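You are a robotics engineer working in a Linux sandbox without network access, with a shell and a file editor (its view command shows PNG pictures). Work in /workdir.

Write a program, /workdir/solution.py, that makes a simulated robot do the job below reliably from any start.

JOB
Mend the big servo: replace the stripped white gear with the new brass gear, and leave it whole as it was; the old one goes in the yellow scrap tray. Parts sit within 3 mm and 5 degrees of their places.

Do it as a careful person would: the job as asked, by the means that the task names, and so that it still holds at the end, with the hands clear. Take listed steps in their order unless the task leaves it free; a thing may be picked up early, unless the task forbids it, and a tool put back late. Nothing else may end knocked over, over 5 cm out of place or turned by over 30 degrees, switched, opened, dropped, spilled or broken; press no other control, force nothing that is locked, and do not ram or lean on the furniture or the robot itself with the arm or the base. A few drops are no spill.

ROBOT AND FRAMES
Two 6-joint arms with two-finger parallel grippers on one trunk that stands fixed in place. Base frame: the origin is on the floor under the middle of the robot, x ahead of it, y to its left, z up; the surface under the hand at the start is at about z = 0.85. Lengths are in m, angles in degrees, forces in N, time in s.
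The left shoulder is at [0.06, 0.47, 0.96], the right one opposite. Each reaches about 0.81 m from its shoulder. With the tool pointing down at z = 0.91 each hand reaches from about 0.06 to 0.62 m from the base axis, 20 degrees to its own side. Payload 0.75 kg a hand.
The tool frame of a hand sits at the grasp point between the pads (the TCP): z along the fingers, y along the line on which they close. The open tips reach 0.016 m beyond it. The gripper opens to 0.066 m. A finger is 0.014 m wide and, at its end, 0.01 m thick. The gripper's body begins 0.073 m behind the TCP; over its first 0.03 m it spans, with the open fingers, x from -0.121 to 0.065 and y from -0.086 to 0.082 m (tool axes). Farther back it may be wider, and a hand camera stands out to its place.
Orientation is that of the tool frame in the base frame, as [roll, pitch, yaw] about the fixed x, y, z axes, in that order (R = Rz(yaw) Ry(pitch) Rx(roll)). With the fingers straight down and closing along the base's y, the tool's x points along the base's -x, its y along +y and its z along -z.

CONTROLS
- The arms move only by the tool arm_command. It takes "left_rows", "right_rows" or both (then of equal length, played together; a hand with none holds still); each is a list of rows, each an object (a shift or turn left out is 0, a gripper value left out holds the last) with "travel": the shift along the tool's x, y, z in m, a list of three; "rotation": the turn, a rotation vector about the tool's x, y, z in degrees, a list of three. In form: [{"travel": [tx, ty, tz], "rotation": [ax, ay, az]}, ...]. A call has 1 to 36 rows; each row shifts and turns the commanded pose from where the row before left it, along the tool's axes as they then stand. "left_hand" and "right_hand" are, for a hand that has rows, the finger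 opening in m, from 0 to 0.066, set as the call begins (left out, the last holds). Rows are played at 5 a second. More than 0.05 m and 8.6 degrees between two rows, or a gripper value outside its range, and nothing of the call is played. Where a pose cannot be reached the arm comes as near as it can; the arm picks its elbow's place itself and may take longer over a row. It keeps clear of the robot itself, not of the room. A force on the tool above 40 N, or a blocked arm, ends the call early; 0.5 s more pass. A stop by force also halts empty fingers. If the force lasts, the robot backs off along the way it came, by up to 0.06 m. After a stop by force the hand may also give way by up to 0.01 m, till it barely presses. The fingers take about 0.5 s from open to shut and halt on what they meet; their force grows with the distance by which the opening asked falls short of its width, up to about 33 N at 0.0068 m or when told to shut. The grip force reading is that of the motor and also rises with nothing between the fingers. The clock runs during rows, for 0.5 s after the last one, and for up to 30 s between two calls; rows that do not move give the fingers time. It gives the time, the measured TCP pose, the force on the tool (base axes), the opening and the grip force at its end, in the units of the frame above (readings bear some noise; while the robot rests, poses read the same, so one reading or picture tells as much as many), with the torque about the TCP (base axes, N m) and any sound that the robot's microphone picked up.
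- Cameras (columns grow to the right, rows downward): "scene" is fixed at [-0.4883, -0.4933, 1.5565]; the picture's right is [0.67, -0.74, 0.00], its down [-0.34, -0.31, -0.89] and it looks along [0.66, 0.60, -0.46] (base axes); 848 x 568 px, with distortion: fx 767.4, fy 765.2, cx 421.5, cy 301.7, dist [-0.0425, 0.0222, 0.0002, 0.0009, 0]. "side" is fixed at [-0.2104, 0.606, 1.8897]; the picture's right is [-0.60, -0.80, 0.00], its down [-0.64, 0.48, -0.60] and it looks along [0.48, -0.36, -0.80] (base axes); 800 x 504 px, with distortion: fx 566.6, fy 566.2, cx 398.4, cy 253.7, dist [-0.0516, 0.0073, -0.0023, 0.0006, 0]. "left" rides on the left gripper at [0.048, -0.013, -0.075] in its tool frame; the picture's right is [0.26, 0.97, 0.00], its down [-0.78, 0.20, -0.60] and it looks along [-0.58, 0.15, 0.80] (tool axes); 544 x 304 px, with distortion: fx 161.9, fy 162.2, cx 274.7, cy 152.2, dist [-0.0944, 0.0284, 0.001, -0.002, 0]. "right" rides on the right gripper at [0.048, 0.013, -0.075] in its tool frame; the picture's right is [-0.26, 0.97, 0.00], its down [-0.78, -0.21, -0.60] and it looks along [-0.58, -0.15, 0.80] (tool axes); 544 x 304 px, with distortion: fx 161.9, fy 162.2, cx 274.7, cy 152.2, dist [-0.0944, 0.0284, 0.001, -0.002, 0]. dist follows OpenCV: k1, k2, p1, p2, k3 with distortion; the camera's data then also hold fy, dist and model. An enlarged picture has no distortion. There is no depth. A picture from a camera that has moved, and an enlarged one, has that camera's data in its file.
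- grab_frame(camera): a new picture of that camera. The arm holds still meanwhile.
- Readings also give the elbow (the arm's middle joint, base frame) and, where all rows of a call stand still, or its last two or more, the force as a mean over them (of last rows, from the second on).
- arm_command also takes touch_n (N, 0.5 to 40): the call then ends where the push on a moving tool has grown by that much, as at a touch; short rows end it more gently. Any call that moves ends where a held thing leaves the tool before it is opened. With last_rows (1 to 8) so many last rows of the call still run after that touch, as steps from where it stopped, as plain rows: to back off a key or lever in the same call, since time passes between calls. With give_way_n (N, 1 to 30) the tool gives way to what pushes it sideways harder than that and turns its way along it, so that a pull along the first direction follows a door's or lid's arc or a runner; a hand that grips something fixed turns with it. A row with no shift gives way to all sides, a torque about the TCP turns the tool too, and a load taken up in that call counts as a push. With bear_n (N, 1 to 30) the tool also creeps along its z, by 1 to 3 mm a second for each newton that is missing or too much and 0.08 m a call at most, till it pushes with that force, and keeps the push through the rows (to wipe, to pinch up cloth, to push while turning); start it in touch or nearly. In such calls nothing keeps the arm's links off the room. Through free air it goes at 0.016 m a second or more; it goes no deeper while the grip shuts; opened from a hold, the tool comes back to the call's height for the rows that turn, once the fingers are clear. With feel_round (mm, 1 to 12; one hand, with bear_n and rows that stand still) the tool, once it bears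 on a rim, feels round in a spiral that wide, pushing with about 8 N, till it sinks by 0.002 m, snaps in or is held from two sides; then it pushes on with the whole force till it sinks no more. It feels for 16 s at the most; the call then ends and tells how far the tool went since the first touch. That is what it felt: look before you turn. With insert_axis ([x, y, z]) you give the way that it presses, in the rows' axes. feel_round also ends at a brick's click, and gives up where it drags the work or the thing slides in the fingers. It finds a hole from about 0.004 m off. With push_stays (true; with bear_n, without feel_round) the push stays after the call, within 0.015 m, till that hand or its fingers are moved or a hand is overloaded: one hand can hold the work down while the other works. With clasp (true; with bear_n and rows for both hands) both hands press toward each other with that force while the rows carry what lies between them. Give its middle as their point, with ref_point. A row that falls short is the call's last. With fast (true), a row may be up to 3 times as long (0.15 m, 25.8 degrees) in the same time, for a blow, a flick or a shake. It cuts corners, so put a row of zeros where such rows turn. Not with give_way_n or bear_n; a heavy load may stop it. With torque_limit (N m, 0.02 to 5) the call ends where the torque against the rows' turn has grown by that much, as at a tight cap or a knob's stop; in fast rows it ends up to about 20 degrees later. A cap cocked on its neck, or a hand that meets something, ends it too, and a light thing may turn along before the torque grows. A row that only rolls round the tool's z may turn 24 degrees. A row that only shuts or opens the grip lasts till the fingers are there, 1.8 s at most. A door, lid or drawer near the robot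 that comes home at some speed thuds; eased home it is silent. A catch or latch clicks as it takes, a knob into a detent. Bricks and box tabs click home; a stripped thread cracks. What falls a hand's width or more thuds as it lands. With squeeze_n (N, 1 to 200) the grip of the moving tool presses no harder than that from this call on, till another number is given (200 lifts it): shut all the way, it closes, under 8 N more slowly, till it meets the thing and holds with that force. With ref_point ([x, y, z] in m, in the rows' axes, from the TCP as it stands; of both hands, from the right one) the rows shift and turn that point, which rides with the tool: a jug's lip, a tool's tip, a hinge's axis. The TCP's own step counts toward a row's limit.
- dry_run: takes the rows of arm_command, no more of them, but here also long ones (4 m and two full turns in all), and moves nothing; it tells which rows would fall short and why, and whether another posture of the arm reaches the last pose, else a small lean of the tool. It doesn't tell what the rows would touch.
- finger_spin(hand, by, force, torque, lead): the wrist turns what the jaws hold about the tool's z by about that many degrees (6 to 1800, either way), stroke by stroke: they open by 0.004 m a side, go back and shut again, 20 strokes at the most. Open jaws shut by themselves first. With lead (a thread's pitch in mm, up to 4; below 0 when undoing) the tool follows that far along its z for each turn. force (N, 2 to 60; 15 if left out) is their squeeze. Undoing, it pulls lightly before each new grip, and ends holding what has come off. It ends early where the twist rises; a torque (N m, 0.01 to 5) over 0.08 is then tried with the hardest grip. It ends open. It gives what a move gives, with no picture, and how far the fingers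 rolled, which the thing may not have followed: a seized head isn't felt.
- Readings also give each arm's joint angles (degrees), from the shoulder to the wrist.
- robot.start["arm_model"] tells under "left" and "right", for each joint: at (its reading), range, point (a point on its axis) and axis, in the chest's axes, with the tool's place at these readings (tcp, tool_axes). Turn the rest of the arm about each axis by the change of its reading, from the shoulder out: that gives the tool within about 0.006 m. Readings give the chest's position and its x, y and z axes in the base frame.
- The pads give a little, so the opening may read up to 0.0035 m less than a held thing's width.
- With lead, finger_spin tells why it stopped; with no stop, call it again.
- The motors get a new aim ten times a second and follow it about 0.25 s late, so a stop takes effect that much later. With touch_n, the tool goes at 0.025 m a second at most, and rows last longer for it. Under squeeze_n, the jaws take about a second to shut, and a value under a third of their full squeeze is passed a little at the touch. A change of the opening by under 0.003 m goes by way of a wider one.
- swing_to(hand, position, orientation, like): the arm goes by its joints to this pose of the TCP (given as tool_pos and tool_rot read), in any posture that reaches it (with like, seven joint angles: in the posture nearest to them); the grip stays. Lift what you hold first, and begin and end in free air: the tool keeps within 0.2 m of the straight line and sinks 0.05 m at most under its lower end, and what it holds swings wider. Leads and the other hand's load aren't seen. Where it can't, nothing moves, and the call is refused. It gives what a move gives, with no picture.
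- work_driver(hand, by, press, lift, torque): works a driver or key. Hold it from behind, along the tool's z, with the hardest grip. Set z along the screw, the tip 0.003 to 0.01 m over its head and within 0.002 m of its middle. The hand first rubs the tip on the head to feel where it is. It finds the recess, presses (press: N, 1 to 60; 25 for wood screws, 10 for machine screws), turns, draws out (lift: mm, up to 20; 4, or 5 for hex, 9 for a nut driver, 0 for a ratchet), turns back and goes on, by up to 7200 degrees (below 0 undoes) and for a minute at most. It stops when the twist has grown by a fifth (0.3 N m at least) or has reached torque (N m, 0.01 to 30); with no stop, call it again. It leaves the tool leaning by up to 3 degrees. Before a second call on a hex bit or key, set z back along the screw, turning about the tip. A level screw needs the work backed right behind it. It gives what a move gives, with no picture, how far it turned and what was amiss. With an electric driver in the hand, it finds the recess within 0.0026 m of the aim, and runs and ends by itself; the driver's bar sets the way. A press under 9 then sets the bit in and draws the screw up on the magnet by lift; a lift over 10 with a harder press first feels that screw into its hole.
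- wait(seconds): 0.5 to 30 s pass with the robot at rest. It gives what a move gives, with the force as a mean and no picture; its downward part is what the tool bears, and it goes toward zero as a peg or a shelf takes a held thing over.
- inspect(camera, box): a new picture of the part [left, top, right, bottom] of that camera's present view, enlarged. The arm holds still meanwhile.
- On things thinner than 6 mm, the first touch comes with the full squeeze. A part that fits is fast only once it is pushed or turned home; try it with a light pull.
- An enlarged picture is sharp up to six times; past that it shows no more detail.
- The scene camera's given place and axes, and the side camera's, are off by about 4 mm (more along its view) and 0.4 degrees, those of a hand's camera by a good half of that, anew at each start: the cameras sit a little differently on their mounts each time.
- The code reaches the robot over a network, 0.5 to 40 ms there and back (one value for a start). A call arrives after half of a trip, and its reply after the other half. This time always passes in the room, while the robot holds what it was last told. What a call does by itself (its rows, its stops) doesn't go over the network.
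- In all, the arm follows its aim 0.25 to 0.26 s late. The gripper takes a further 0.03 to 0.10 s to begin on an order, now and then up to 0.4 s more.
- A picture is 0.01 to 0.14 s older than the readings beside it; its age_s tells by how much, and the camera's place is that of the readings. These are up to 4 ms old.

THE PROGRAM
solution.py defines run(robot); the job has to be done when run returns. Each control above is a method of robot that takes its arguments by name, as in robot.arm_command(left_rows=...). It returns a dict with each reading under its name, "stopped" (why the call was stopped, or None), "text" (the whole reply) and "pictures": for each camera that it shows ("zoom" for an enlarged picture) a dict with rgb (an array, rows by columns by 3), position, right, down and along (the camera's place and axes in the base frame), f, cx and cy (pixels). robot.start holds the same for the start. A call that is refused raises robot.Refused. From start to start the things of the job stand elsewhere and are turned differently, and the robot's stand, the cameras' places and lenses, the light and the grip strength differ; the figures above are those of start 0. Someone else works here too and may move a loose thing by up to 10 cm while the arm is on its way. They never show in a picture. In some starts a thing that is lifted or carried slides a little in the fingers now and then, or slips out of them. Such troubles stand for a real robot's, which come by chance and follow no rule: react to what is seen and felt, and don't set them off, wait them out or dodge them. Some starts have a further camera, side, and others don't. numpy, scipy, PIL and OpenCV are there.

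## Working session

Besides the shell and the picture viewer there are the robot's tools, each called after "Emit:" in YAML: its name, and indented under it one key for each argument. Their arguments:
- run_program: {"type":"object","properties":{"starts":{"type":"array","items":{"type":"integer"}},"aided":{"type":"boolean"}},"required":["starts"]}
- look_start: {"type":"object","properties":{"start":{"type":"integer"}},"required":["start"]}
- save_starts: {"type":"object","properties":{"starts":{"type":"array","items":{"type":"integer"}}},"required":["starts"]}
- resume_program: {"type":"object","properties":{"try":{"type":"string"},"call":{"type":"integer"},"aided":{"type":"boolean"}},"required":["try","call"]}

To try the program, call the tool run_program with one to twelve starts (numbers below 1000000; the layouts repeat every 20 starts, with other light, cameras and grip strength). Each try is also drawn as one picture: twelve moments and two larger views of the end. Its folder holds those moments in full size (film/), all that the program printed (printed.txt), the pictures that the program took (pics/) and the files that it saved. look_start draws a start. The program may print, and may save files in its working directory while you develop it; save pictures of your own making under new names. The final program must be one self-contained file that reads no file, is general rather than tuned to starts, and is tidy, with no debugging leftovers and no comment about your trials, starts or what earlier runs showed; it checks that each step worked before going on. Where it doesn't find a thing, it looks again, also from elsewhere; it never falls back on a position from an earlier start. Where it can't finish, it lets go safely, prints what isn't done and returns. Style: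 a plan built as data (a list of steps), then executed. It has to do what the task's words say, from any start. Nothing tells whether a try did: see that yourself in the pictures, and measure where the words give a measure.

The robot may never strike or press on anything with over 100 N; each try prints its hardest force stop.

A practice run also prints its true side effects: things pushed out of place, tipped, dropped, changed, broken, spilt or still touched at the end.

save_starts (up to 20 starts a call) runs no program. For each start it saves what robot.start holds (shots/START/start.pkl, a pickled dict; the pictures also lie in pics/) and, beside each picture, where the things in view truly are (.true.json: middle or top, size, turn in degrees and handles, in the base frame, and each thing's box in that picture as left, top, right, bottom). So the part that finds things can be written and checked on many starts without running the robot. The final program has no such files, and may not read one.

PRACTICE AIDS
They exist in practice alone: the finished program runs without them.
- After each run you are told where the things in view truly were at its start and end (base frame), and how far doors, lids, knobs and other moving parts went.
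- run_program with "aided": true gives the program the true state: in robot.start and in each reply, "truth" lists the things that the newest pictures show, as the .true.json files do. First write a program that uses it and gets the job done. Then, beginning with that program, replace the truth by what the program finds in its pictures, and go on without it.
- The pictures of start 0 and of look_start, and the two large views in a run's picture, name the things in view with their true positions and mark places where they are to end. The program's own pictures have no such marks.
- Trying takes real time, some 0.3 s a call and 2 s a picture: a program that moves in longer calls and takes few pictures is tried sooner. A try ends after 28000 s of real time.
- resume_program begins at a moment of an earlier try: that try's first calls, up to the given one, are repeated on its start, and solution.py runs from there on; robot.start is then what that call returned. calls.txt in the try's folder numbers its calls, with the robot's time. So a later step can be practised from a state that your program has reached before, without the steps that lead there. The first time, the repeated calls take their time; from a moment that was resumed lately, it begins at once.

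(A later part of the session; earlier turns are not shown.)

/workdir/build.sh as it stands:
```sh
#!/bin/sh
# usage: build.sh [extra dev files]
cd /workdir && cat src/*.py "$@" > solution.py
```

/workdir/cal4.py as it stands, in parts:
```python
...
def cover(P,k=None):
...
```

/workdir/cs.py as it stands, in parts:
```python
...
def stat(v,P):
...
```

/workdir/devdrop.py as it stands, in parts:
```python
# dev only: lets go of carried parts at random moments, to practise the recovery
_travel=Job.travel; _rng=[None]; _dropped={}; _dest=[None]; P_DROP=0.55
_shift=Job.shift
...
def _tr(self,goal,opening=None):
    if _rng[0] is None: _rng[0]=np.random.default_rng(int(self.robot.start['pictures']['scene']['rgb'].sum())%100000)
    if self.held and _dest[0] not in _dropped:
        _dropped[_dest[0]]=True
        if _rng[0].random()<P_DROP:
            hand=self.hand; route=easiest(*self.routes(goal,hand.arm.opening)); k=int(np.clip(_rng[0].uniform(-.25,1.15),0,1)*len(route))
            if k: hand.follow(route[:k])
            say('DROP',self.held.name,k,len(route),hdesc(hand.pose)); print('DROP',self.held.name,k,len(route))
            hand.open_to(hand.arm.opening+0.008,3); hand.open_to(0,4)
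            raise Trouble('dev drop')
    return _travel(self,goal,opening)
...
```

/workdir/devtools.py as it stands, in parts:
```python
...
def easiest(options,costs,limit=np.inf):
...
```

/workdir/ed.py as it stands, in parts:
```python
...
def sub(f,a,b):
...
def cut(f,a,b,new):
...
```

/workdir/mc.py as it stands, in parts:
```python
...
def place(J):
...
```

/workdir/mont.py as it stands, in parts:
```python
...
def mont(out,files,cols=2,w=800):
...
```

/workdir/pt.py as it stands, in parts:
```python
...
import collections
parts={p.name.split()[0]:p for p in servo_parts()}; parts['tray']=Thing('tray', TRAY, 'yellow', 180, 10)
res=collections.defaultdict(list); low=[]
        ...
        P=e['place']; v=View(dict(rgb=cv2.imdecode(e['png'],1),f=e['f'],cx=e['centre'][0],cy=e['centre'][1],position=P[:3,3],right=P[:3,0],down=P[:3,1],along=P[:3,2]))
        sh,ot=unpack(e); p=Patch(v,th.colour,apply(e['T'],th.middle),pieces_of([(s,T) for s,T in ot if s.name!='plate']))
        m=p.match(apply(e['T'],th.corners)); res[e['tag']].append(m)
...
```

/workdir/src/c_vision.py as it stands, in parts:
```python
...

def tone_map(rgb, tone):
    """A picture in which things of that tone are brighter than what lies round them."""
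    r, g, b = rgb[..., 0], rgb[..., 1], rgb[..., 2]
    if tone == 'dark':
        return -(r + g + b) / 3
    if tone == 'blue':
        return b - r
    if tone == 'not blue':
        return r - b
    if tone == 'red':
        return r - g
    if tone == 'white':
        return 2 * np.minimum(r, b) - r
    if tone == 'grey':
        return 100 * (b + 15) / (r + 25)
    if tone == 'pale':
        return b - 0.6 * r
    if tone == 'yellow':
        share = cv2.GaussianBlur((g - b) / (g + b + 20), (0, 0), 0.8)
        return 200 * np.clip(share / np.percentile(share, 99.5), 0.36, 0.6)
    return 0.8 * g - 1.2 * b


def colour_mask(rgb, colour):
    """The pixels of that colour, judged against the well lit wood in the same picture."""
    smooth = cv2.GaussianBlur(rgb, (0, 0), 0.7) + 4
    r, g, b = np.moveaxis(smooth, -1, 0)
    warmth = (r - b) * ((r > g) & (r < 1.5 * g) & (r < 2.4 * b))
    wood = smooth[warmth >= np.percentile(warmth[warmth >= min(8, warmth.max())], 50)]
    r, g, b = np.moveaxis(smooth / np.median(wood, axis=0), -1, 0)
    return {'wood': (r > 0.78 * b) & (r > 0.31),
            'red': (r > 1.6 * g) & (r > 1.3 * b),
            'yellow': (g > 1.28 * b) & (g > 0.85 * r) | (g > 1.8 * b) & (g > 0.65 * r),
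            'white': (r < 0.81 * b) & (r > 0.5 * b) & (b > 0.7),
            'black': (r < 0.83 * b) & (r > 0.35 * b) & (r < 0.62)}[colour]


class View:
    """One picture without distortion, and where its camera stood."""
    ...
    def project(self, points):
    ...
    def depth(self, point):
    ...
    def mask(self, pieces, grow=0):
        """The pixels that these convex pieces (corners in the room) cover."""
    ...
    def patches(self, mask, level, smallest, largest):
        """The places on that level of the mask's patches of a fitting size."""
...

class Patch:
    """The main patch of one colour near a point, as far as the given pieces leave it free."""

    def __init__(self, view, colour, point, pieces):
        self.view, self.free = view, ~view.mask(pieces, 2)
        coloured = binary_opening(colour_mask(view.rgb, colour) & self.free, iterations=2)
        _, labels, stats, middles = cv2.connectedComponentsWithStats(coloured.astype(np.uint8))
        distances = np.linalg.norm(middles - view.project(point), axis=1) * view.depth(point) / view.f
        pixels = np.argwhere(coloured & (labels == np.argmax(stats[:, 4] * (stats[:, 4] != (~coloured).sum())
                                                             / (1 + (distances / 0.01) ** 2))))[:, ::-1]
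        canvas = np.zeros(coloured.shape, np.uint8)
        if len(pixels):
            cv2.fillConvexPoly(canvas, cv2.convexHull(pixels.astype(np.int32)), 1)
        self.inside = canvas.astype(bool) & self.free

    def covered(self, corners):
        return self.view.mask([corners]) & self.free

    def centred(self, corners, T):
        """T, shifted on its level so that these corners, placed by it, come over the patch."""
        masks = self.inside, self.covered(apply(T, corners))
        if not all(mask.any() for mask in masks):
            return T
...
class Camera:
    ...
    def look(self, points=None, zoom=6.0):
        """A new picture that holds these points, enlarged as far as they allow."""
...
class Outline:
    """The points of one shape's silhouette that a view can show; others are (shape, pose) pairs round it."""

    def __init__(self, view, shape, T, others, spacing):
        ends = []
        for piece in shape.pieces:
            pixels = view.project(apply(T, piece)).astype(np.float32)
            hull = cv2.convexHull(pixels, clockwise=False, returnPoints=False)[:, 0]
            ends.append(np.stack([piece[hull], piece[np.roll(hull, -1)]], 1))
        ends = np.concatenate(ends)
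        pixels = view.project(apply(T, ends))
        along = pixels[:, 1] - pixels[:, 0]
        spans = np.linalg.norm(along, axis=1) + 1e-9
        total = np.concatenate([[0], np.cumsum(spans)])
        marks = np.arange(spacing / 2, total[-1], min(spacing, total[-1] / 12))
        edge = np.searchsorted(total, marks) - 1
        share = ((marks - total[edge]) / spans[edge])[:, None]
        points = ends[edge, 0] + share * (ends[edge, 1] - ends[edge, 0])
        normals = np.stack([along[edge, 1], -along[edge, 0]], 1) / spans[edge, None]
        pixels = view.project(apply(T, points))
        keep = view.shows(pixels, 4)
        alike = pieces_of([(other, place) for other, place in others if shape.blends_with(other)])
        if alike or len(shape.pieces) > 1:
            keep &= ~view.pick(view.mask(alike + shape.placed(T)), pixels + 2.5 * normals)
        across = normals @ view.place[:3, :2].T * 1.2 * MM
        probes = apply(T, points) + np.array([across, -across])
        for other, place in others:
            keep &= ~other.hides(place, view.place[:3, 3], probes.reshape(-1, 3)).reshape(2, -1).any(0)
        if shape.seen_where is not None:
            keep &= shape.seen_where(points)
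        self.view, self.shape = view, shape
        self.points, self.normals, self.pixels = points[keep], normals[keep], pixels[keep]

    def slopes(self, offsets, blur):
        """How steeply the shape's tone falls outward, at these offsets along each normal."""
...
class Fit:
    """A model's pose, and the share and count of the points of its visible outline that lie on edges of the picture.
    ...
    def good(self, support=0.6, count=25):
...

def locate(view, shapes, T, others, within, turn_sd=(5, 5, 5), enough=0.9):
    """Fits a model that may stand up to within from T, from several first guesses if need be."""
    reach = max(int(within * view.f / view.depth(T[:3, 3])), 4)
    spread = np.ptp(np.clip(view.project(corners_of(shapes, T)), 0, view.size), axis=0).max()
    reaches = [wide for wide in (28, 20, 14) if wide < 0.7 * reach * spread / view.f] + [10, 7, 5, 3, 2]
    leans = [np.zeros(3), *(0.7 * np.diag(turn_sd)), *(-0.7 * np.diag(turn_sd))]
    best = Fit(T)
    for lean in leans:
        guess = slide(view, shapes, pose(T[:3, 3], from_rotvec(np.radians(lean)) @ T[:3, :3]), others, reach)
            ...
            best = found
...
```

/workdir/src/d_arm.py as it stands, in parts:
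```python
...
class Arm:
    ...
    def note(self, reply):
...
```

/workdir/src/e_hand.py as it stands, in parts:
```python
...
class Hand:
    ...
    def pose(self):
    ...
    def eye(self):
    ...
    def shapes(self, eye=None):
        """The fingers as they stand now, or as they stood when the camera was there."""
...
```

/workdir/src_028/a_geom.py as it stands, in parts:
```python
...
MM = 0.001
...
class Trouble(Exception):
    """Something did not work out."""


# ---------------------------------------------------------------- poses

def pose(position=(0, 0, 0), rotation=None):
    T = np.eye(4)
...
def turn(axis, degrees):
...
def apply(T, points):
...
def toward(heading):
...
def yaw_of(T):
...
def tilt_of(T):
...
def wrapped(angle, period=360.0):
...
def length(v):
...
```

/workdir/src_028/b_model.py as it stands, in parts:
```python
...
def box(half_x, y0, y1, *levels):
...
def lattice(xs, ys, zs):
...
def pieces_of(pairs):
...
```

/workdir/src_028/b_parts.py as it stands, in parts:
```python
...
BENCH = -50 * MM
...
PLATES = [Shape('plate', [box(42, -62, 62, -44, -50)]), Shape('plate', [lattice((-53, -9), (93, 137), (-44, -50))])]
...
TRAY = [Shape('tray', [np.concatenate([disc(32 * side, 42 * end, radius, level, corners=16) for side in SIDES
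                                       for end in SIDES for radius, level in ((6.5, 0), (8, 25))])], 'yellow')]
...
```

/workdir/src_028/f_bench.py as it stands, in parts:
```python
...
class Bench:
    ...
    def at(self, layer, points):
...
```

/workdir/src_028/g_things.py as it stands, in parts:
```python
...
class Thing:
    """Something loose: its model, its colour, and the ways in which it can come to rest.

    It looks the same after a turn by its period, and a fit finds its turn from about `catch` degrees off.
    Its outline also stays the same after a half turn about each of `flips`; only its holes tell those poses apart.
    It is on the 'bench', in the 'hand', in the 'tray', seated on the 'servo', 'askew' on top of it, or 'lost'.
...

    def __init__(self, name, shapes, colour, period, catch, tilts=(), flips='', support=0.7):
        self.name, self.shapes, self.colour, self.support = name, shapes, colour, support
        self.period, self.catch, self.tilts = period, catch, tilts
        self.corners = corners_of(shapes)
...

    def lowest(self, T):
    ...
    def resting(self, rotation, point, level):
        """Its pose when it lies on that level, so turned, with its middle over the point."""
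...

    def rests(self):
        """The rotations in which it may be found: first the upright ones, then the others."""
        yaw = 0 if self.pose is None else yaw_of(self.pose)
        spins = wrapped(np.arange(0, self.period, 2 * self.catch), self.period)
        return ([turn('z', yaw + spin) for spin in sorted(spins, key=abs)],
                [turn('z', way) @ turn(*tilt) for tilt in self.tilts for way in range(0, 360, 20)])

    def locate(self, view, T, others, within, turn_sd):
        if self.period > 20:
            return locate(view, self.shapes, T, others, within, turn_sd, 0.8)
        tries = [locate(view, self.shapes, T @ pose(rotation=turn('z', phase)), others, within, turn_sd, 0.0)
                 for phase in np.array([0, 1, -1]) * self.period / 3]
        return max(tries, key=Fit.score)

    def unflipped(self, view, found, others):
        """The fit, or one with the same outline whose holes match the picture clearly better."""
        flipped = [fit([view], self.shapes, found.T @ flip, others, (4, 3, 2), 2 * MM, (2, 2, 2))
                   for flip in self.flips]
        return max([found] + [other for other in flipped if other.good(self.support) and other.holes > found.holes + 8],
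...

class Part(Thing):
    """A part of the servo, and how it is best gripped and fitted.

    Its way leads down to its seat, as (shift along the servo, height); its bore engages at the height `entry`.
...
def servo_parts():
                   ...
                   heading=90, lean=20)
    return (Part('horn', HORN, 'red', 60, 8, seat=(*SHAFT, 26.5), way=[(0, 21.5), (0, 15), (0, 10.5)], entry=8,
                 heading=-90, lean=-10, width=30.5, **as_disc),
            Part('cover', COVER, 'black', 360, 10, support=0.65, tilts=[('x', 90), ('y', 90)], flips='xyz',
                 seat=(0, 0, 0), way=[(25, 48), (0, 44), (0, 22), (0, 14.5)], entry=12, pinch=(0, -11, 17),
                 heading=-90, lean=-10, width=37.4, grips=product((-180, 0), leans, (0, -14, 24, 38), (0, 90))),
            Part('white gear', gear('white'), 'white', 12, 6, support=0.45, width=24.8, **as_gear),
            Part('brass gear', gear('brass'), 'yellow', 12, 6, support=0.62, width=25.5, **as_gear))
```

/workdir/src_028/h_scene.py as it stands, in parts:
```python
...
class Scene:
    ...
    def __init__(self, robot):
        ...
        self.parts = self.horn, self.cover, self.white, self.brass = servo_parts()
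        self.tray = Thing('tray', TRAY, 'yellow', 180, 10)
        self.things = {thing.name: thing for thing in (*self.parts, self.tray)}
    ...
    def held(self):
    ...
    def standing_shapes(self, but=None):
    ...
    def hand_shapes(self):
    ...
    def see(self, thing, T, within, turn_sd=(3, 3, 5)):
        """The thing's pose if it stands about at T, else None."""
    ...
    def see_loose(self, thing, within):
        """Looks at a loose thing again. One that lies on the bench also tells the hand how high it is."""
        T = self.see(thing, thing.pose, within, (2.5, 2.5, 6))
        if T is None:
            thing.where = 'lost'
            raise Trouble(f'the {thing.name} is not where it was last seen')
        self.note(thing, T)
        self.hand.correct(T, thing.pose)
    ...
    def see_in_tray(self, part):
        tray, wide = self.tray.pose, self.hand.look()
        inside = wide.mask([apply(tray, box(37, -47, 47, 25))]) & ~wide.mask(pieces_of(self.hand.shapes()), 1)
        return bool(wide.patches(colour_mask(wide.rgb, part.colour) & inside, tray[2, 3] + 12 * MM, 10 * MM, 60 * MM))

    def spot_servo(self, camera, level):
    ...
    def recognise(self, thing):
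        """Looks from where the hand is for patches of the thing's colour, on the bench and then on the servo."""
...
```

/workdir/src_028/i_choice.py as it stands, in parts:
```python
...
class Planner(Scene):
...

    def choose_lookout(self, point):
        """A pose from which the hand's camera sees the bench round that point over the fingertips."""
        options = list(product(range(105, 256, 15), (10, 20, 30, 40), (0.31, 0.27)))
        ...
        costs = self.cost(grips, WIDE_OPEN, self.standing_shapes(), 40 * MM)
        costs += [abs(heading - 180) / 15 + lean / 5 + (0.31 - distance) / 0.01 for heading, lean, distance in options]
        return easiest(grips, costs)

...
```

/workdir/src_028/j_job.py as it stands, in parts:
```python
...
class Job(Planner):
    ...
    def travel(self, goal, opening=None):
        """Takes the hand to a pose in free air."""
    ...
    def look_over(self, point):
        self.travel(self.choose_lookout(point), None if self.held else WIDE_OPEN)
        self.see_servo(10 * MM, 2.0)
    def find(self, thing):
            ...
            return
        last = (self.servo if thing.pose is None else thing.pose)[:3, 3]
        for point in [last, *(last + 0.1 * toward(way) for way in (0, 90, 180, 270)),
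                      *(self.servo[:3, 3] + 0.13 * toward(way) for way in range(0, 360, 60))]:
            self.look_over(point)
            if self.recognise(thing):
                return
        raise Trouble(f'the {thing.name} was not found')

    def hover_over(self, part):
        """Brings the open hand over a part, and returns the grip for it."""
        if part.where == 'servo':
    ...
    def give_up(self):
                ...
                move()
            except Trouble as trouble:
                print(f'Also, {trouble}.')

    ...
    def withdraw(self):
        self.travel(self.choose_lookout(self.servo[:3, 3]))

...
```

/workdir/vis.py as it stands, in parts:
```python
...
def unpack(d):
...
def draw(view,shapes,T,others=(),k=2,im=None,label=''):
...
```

View /workdir/v/a.png

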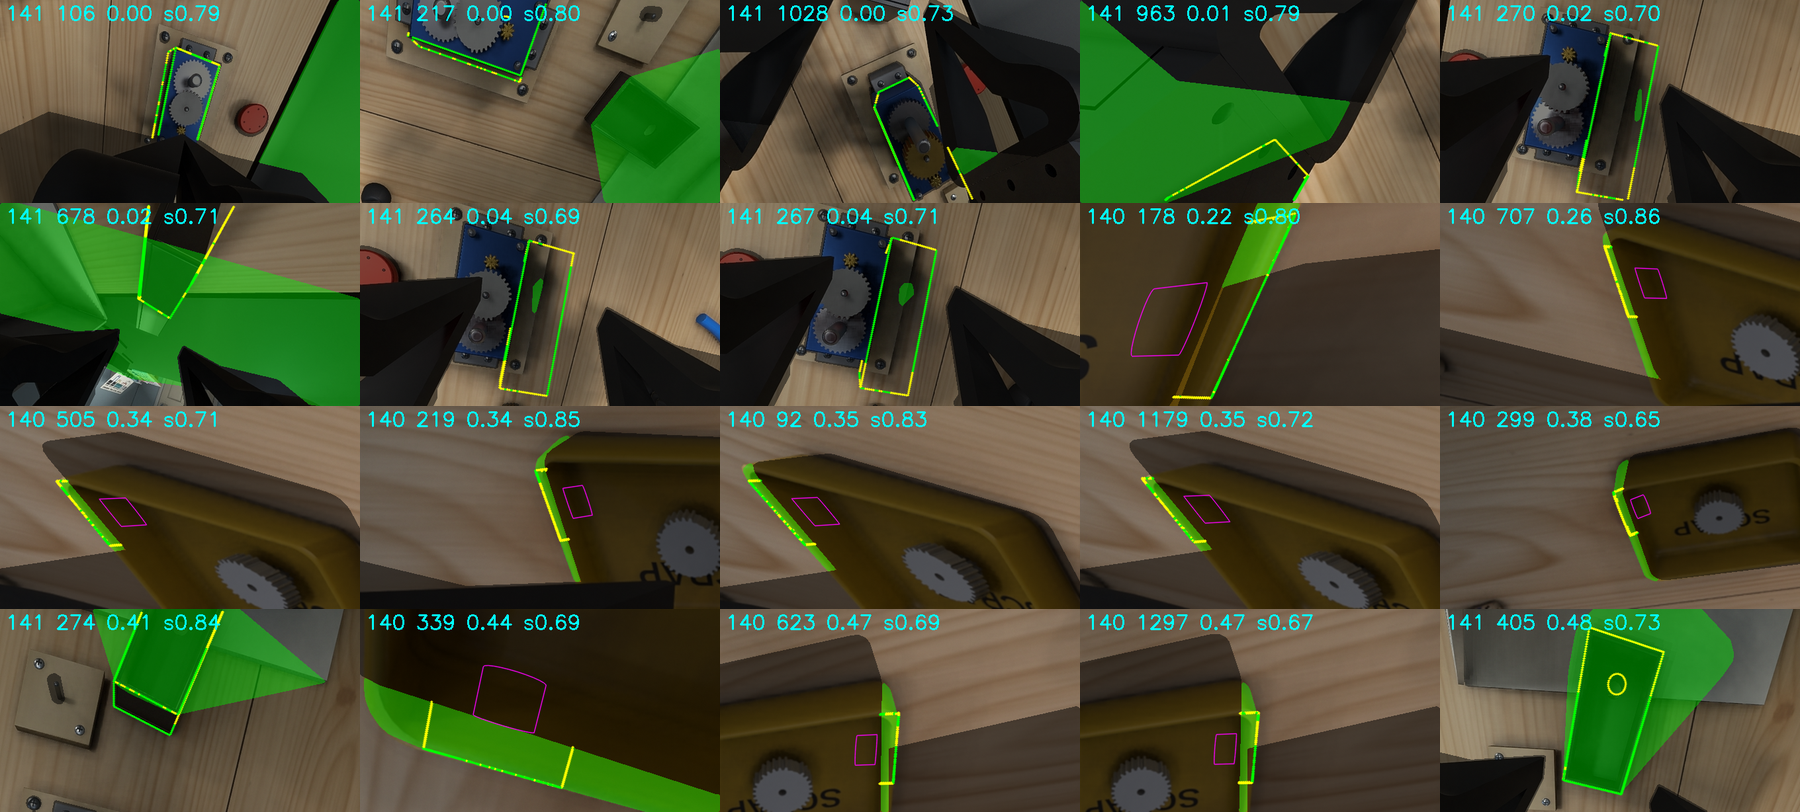

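```bash
cd /workdir && python3 - <<'E'
from ed import sub,cut
sub('c_',"""            'black': (r < 0.83 * b) & (r > 0.35 * b) & (r < 0.62)}[colour]""","""            'dim': (r < 0.83 * b) & (r > 0.35 * b) & (r < 0.62),
            'black': (r < 0.9 * b) & (r > 0.35 * b) & (r < 0.28)}[colour]""")
cut('c_','class Patch:','    def covered','''class Patch:
    """The main patch of one colour near a point, as far as the given pieces leave it free."""

    def __init__(self, view, colour, point, pieces):
        self.view, self.free = view, ~view.mask(pieces, 2)
        coloured = binary_opening(colour_mask(view.rgb, colour) & self.free, iterations=2)
        count, labels, stats, middles = cv2.connectedComponentsWithStats(coloured.astype(np.uint8))
        distances = np.linalg.norm(middles - view.project(point), axis=1) * view.depth(point) / view.f
        canvas = np.zeros(labels.shape, np.uint8)
        if count > 1:
            main = 1 + np.argmax(stats[1:, cv2.CC_STAT_AREA] / (1 + (distances[1:] / 0.01) ** 2))
            cv2.fillConvexPoly(canvas, cv2.convexHull(cv2.findNonZero((labels == main).astype(np.uint8))), 1)
        self.inside = canvas.astype(bool) & self.free

''')
sub('c_',"""        if shape.seen_where is not None:
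            keep &= shape.seen_where(points)
""","""        if shape.seen_where is not None:
            keep &= shape.seen_where(points)
        if shape.name == 'lid':
            sight = view.place[:3, 3] - T[:3, 3]
            keep &= sight @ T[:3, 2] > GLARE * length(sight)
""")
sub('c_',"""def tone_map(rgb, tone):""","""GLARE = 0.45


def tone_map(rgb, tone):""")
sub('c_','''    """The points of one shape's silhouette that a view can show; others are (shape, pose) pairs round it."""''','''    """The points of one shape's silhouette that a view can show; others are (shape, pose) pairs round it.

    The cover's glossy lid only shows its own tone when it faces the camera.
    """''')
sub('g_',"""    def __init__(self, name, shapes, colour, period, catch, tilts=(), flips='', support=0.7):
        self.name, self.shapes, self.colour, self.support = name, shapes, colour, support""","""    def __init__(self, name, shapes, colours, period, catch, tilts=(), flips='', support=0.7):
        self.name, self.shapes, self.colours, self.support = name, shapes, colours.split(), support""")
sub('g_',"its model, its colour, and","its model, its colours, and")
sub('g_',"COVER, 'black', 360","COVER, 'dim black', 360")
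cut('g_','    def rests(self):','    def locate','''    def rests(self):
        """For each way in which it can rest, upright first, the rotations in which it may be found."""
        yaw = 0 if self.pose is None else yaw_of(self.pose)
        return ([[turn('z', yaw + spin) for spin in np.arange(0, min(self.period, 180), 10)]]
                + [[turn('z', way) @ turn(*tilt) for way in range(0, 360, 10)] for tilt in self.tilts])

''')
sub('g_',"""    It looks the same after a turn by its period, and a fit finds its turn from about `catch` degrees off.
    Its outline also stays""","""    It looks the same after a turn by its period.
    Its outline also stays""")
sub('g_',"period, catch, tilts=()","period, tilts=()")
sub('g_',"self.period, self.catch, self.tilts = period, catch, tilts","self.period, self.tilts = period, tilts")
sub('g_',"'red', 60, 8, seat","'red', 60, seat"); sub('g_',"360, 10, support","360, support"); sub('g_',"'white', 12, 6,","'white', 12,"); sub('g_',"'yellow', 12, 6,","'yellow', 12,")
sub('h_',"'yellow', 180, 10)","'yellow', 180)")
cut('g_','    def locate(self, view','    def unflipped','''    def locate(self, view, T, others, within, turn_sd, phases=3):
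        """The best fit near T, from a few turns within its period where teeth or holes could mislead it."""
        if self.period > 20 and phases <= 3:
            return locate(view, self.shapes, T, others, within, turn_sd, 0.8)
        spins = wrapped(np.arange(phases) * self.period / phases, self.period)
        return max((locate(view, self.shapes, T @ pose(rotation=turn('z', spin)), others, within, turn_sd, 0.0)
                    for spin in spins), key=Fit.score)

''')
E
grep -n "def recognise" src/h_scene.py; tail -c 300 src/h_scene.py; cat ed.py
```

```text
135:    def recognise(self, thing):
ew, max(fits, key=Fit.score).T, others, 3 * MM, (5, 5, 5))
            best = thing.unflipped(view, best, others)
            if best.good(thing.support + 0.15):
                break
        if best.good(thing.support):
            self.note(thing, best.T)
        return best.good(thing.support)


import os; os.chdir('/workdir')
def sub(f,a,b):
    f=f if '.' in f else [f'src/{n}' for n in sorted(os.listdir('src')) if n.startswith(f)][0]
    s=open(f).read(); assert s.count(a)==1,(f,s.count(a),a); open(f,'w').write(s.replace(a,b))
def cut(f,a,b,new):
    f=f if '.' in f else [f'src/{n}' for n in sorted(os.listdir('src')) if n.startswith(f)][0]
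    s=open(f).read(); i=s.index(a); j=s.index(b,i+1) if b else len(s); open(f,'w').write(s[:i]+new+s[j:])
```

```bash
cd /workdir && python3 - <<'E'
from ed import sub,cut
cut('g_','    def locate(self, view','    def unflipped','''    def locate(self, view, T, others, within, turn_sd):
        best = Fit(T)
        for spin in self.spins:
            found = locate(view, self.shapes, T @ pose(rotation=turn('z', spin)), others, within, turn_sd,
                           0.8 if len(self.spins) == 1 else 0.0)
            best = max(best, found, key=Fit.score)
            if best.good(self.support + 0.2):
                break
        return best

''')
sub('g_',"period, tilts=()","period, spins=(0,), tilts=()")
sub('g_',"self.period, self.tilts = period, tilts","self.period, self.spins, self.tilts = period, spins, tilts")
sub('g_',"    It looks the same after a turn by its period.\n","    It looks the same after a turn by its period; fits start from its `spins`, lest teeth or holes mislead them.\n")
sub('g_',"'red', 60, seat","'red', 60, (0, 15, -15, 30), seat")
sub('g_',"'white', 12,","'white', 12, (0, 4, -4),"); sub('g_',"'yellow', 12,","'yellow', 12, (0, 4, -4),")
cut('g_','    def rests(self):','    def locate','''    def rests(self):
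        """For each way in which it can rest, upright first, the rotations in which it may be found."""
        yaw = 0 if self.pose is None else yaw_of(self.pose)
        return ([[turn('z', yaw + way) for way in ((0,) if len(self.spins) > 1 else range(-90, 90, 10))]]
                + [[turn('z', way) @ turn(*tilt) for way in range(0, 360, 10)] for tilt in self.tilts])

''')
sub('h_',"""        inside = wide.mask([apply(tray, box(37, -47, 47, 25))]) & ~wide.mask(pieces_of(self.hand.shapes()), 1)
        return bool(wide.patches(colour_mask(wide.rgb, part.colour) & inside, tray[2, 3] + 12 * MM, 10 * MM, 60 * MM))""",
"""        inside = wide.mask([apply(tray, box(37, -47, 47, 25))]) & ~wide.mask(pieces_of(self.hand.shapes()), 1)
        inside &= colour_mask(wide.rgb, part.colours[0])
        return bool(wide.patches(inside, tray[2, 3] + 12 * MM, 10 * MM, 60 * MM))""")
cut('h_','    def recognise',None,'''    def recognise(self, thing):
        """Looks from where the hand is for patches of the thing's colour, on the bench and then on the servo."""
        bench, servo, wide = self.bench, self.servo, self.hand.look()
        others = self.hand_shapes() + self.standing_shapes(thing)
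        last = (servo if thing.pose is None else thing.pose)[:3, 3]
        searches = [(bench.level, bench.SPAN, [(shape, T) for shape, T in others if shape not in PLATES])]
        if thing in self.parts and thing.pose is not None:
            alike = [(shape, T) for shape, T in others if shape.name in ('finger', 'output gear', 'pinion', 'tray')]
            searches.append((servo[2, 3] + 24 * MM * (self.cover.where == 'servo'), 50 * MM, alike))
        for (level, span, hiding), colour in product(searches, thing.colours):
            mask = colour_mask(wide.rgb, colour) & ~wide.mask(pieces_of(hiding), 1)
            points = [point for point in wide.patches(mask, level + 10 * MM, 0.3 * thing.size, 2.5 * thing.size)
                      if length((point - servo[:3, 3])[:2]) < span and bench.at(bench.room, point) > -15 * MM]
            for point in sorted(points, key=lambda point: length(point - last))[:3]:
                view = self.hand.look(point + lattice((-1, 1), (-1, 1), (-0.5, 0.5)) * thing.size / MM * 0.8)
                T = thing.identify(Patch(view, colour, point, pieces_of(hiding)), level, others)
                if T is not None:
                    self.note(thing, T)
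                    return True
        return False


''')
sub('g_','''

class Part(Thing):''','''
    def identify(self, patch, level, others):
        """Its pose if it is what makes that patch, lying on that level in one of its ways; else None."""
        def match(T):
            return patch.match(apply(T, self.corners))

        def merit(found):
            return found.good(self.support) * (found.support + match(found.T))

        best = Fit(np.eye(4))
        for rotations in self.rests():
            guesses = sorted((patch.centred(self.corners, self.resting(R, patch.point, level)) for R in rotations),
                             key=match, reverse=True)
            for T in guesses[:3]:
                if match(T) > 0.5 and merit(best) < self.support + 1.1:
                    found = self.locate(patch.view, T, others, 5 * MM, (8, 8, 10))
                    if match(found.T) > 0.7 and abs(self.lowest(found.T) - level) < 22 * MM:
                        best = max(best, found, key=merit)
        return self.unflipped(patch.view, best, others).T if merit(best) else None


class Part(Thing):''')
sub('c_',"        self.view, self.free = view, ~view.mask(pieces, 2)","        self.view, self.point, self.free = view, point, ~view.mask(pieces, 2)")
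sub('h_','''        T = self.see(thing, thing.pose, within, (2.5, 2.5, 6))
        if T is None:
''','''        T = self.see(thing, thing.pose, within, (2.5, 2.5, 6))
        if T is None:
            T = self.see(thing, thing.pose, 2.5 * within, (8, 8, 12))
        if T is None:
''')
E
sed -i "s/Thing('tray', TRAY, 'yellow', 180, 10)/Thing('tray', TRAY, 'yellow', 180)/; s/th.colour,/th.colours[0],/" pt.py
cat > it.py <<'E'
from vis import *
import collections,time
parts={p.name.split()[0]:p for p in servo_parts()}; parts['tray']=Thing('tray', TRAY, 'yellow', 180)
ims=[]; stat=collections.Counter()
for d in sorted(sum([glob.glob(f'runs/{a}*') for a in sys.argv[1:]],[])):
    run=d.split('/')[1]; level=pickle.load(open(d+'/bench.pkl','rb'))['servo'][2,3]+BENCH if os.path.exists(d+'/bench.pkl') else .85
    if not os.path.exists(d+'/near.pkl'): continue
    for e in pickle.load(open(d+'/near.pkl','rb'))[:30]:
        th=parts[e['tag']]; th.pose=None
        if e['support']<th.support or th.lowest(e['T'])>level+.025: continue
        P=e['place']; v=View(dict(rgb=cv2.imdecode(e['png'],1),f=e['f'],cx=e['centre'][0],cy=e['centre'][1],position=P[:3,3],right=P[:3,0],down=P[:3,1],along=P[:3,2]))
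        sh,ot=unpack(e); t0=time.time()
        for col in th.colours:
            p=Patch(v,col,apply(e['T'],th.middle)+[.003,-.003,0],pieces_of([(s,T) for s,T in ot if s.name!='plate'])); T=th.identify(p,level,ot)
            if T is not None: break
        m=p.match(apply(e['T'],th.corners))
        same=T is not None and length(apply(T,th.middle)-apply(e['T'],th.middle))<.004 and T[:3,2]@e['T'][:3,2]>.98
        k=(e['tag'],'same' if same else 'other' if T is not None else 'none-lowmatch' if m<.7 else 'none'); stat[k]+=1; stat['t']+=time.time()-t0
        if k[1] in ('other','none'): ims.append(draw(v,sh,e['T'] if T is None else T,ot,k=1,label=f"{run[-3:]} {e['n']} {k[1]} {m:.2f} t{tilt_of(e['T']):.0f}>{-1 if T is None else tilt_of(T):.0f}"))
print(dict(stat)); mont('v/a.png',ims[:16],4,450)
E
python3 it.py 026 027 028 029
```

```text
{('tray', 'same'): 47, 't': 364.76143193244934, ('brass', 'same'): 84, ('cover', 'same'): 29, ('horn', 'same'): 32, ('tray', 'none'): 2, ('brass', 'none-lowmatch'): 14, ('tray', 'none-lowmatch'): 15, ('tray', 'other'): 3, ('cover', 'none-lowmatch'): 5, ('brass', 'other'): 4, ('cover', 'other'): 2}
```

View /workdir/v/a.png

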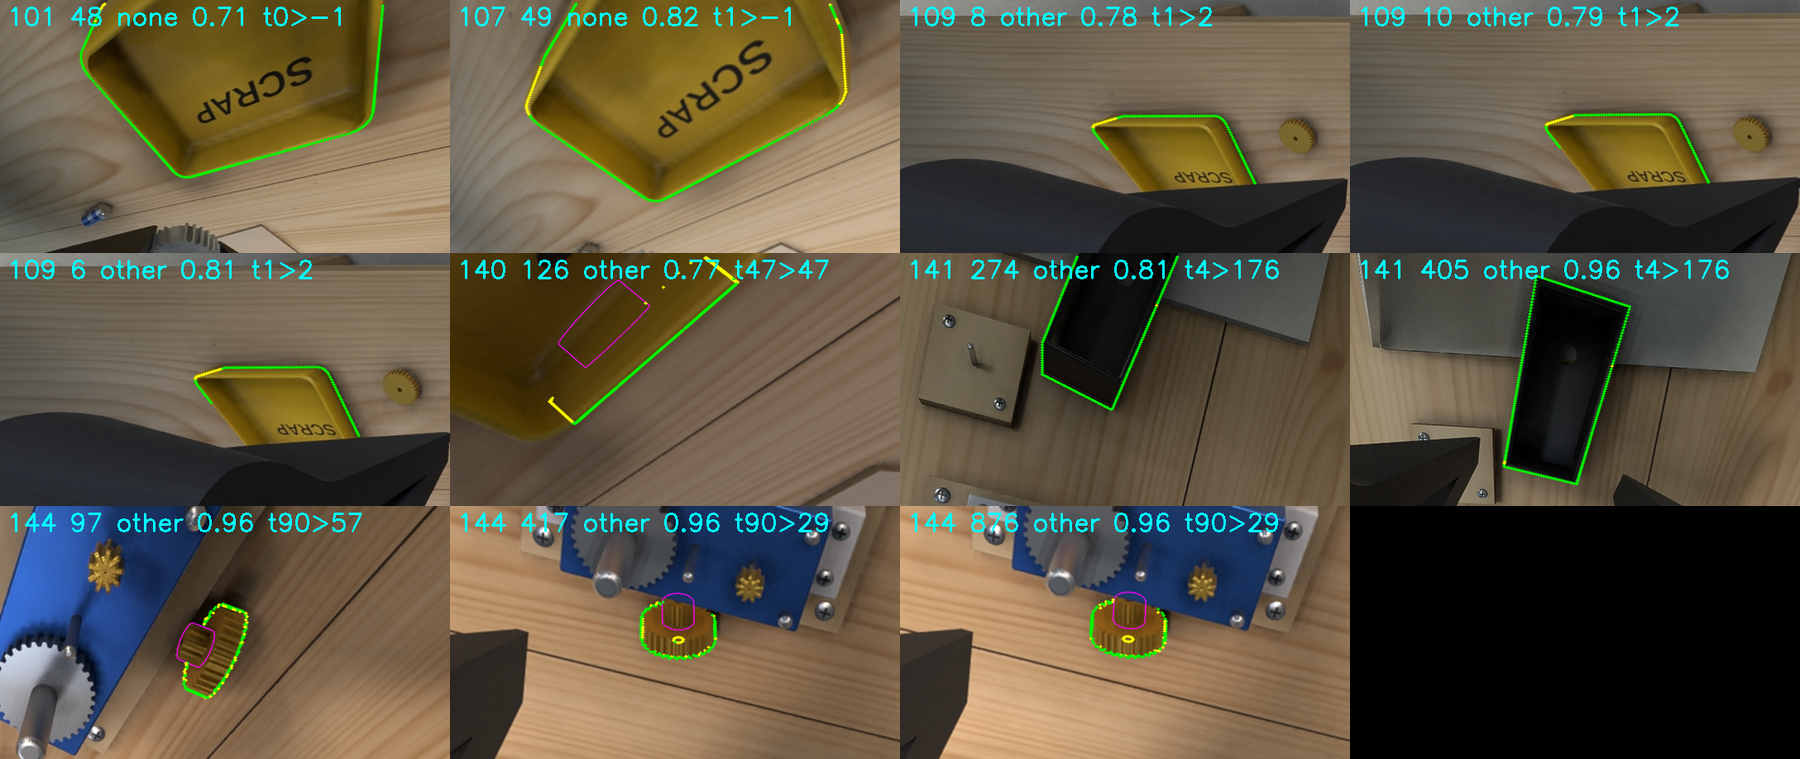

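```bash
cd /workdir && python3 - <<'E'
from ed import sub,cut
cut('g_','    def identify','class Part','''    def identify(self, patch, level, others):
        """Its pose if it is what makes that patch, lying on that level in one of its ways; else None."""
        def match(T):
            return patch.match(apply(T, self.corners))

        merits = {}
        for rotations in self.rests():
            guesses = [patch.centred(self.corners, self.resting(R, patch.point, level)) for R in rotations]
            for T in [T for T in sorted(guesses, key=match, reverse=True)[:4] if match(T) > 0.5]:
                found = self.locate(patch.view, T, others, 5 * MM, (8, 8, 10))
                if found.good(self.support) and match(found.T) > 0.7 and abs(self.lowest(found.T) - level) < 22 * MM:
                    merits[found] = found.support + match(found.T) - abs(tilt_of(found.T) - tilt_of(T)) / 150
            if any(merit > self.support + 1.05 and found.holes > 0 for found, merit in merits.items()):
                break
        return self.unflipped(patch.view, max(merits, key=merits.get), others).T if merits else None


''')
E
python3 it.py 029 028 | tail -1
```

```text
{('tray', 'same'): 16, 't': 208.0935709476471, ('brass', 'same'): 31, ('cover', 'same'): 7, ('horn', 'same'): 11, ('tray', 'none-lowmatch'): 3, ('cover', 'none-lowmatch'): 4, ('brass', 'none-lowmatch'): 12, ('brass', 'other'): 1, ('cover', 'other'): 2}
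```

View /workdir/v/a.png

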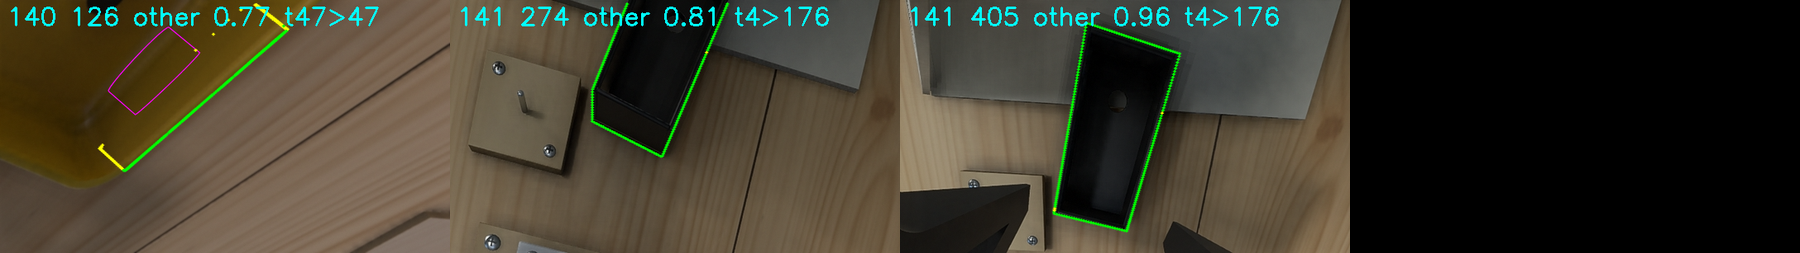

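```bash
cd /workdir && python3 - <<'E'
from ed import sub,cut
cut('g_','    def identify','class Part','''    def identify(self, patch, level, others):
        """Its pose if it is what makes that patch, lying on that level in one of its ways; else None."""
        def match(T):
            return patch.match(apply(T, self.corners))

        merits = {}
        for rotations in self.rests():
            guesses = [patch.centred(self.corners, self.resting(R, patch.point, level)) for R in rotations]
            for T in [T for T in sorted(guesses, key=match, reverse=True)[:4] if match(T) > 0.5]:
                rough = self.locate(patch.view, T, others, 5 * MM, (8, 8, 10))
                found = self.unflipped(patch.view, rough, others)
                if found.good(self.support) and match(found.T) > 0.7 and abs(self.lowest(found.T) - level) < 22 * MM:
                    merits[found] = found.support + match(found.T) - abs(tilt_of(rough.T) - tilt_of(T)) / 150
            if any(merit > self.support + 1.05 and found.holes > 0 for found, merit in merits.items()):
                break
        return max(merits, key=merits.get).T if merits else None


''')
sub('a_','''    """Something did not work out."""
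''','''    """Something did not work out."""


class Hopeless(Trouble):
    """Trying again would not help."""
''')
sub('i_','''    def choose_lookout(self, point):
        """A pose from which the hand's camera sees the bench round that point over the fingertips."""''','''    def lookouts(self, point):
        """Poses from which the hand's camera sees the bench round that point over the fingertips; their costs."""''')
sub('i_','''for heading, lean, distance in options]
        return easiest(grips, costs)''','''for heading, lean, distance in options]
        return grips, costs''')
sub('j_',"self.travel(self.choose_lookout(point), None","self.travel(easiest(*self.lookouts(point)), None")
sub('j_',"self.travel(self.choose_lookout(self.servo[:3, 3]))","self.travel(easiest(*self.lookouts(self.servo[:3, 3])))")
cut('j_','        last = (self.servo if thing.pose','    def hover_over','''        last = (self.servo if thing.pose is None else thing.pose)[:3, 3]
        rings = ((last, 0, 1), (last, 0.1, 4), (self.servo[:3, 3], 0.13, 6), (self.servo[:3, 3], 0.23, 7), (last, 0, 1))
        for point in [middle + radius * toward(360 * k / count) for middle, radius, count in rings for k in range(count)]:
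            if min(self.lookouts(point)[1]) < 100:
                self.look_over(point)
                if self.recognise(thing):
                    return
        raise Hopeless(f'the {thing.name} was not found')

''')
sub('j_',"""            except Trouble as trouble:
                print(f'Trying again""","""            except Hopeless:
                raise
            except Trouble as trouble:
                print(f'Trying again""")
s=open('devdrop.py').read()
s=s.replace("P_DROP=0.55","P_DROP={'brass gear':1.0,'horn':0.5,'white gear':0.3,'cover':0.15}").replace("<P_DROP:","<P_DROP[self.held.name]:").replace("uniform(-.25,1.15)","uniform(0,.9)")
open('devdrop.py','w').write(s)
E
grep -n "choose_lookout" *.py src/* | grep -v solution; ./build.sh devtools.py devdrop.py; python3 mc.py 0 | tail -2
```

```text
18 brass (-75,45,0) horn (-35,-110,-0) c8 r9 cover (55,-130,-0) c10 r15 t2.1
19 brass (102,46,0) horn (15,-100,-0) c14 r24 cover (-65,-120,-0) c15 r19 t1.1
```

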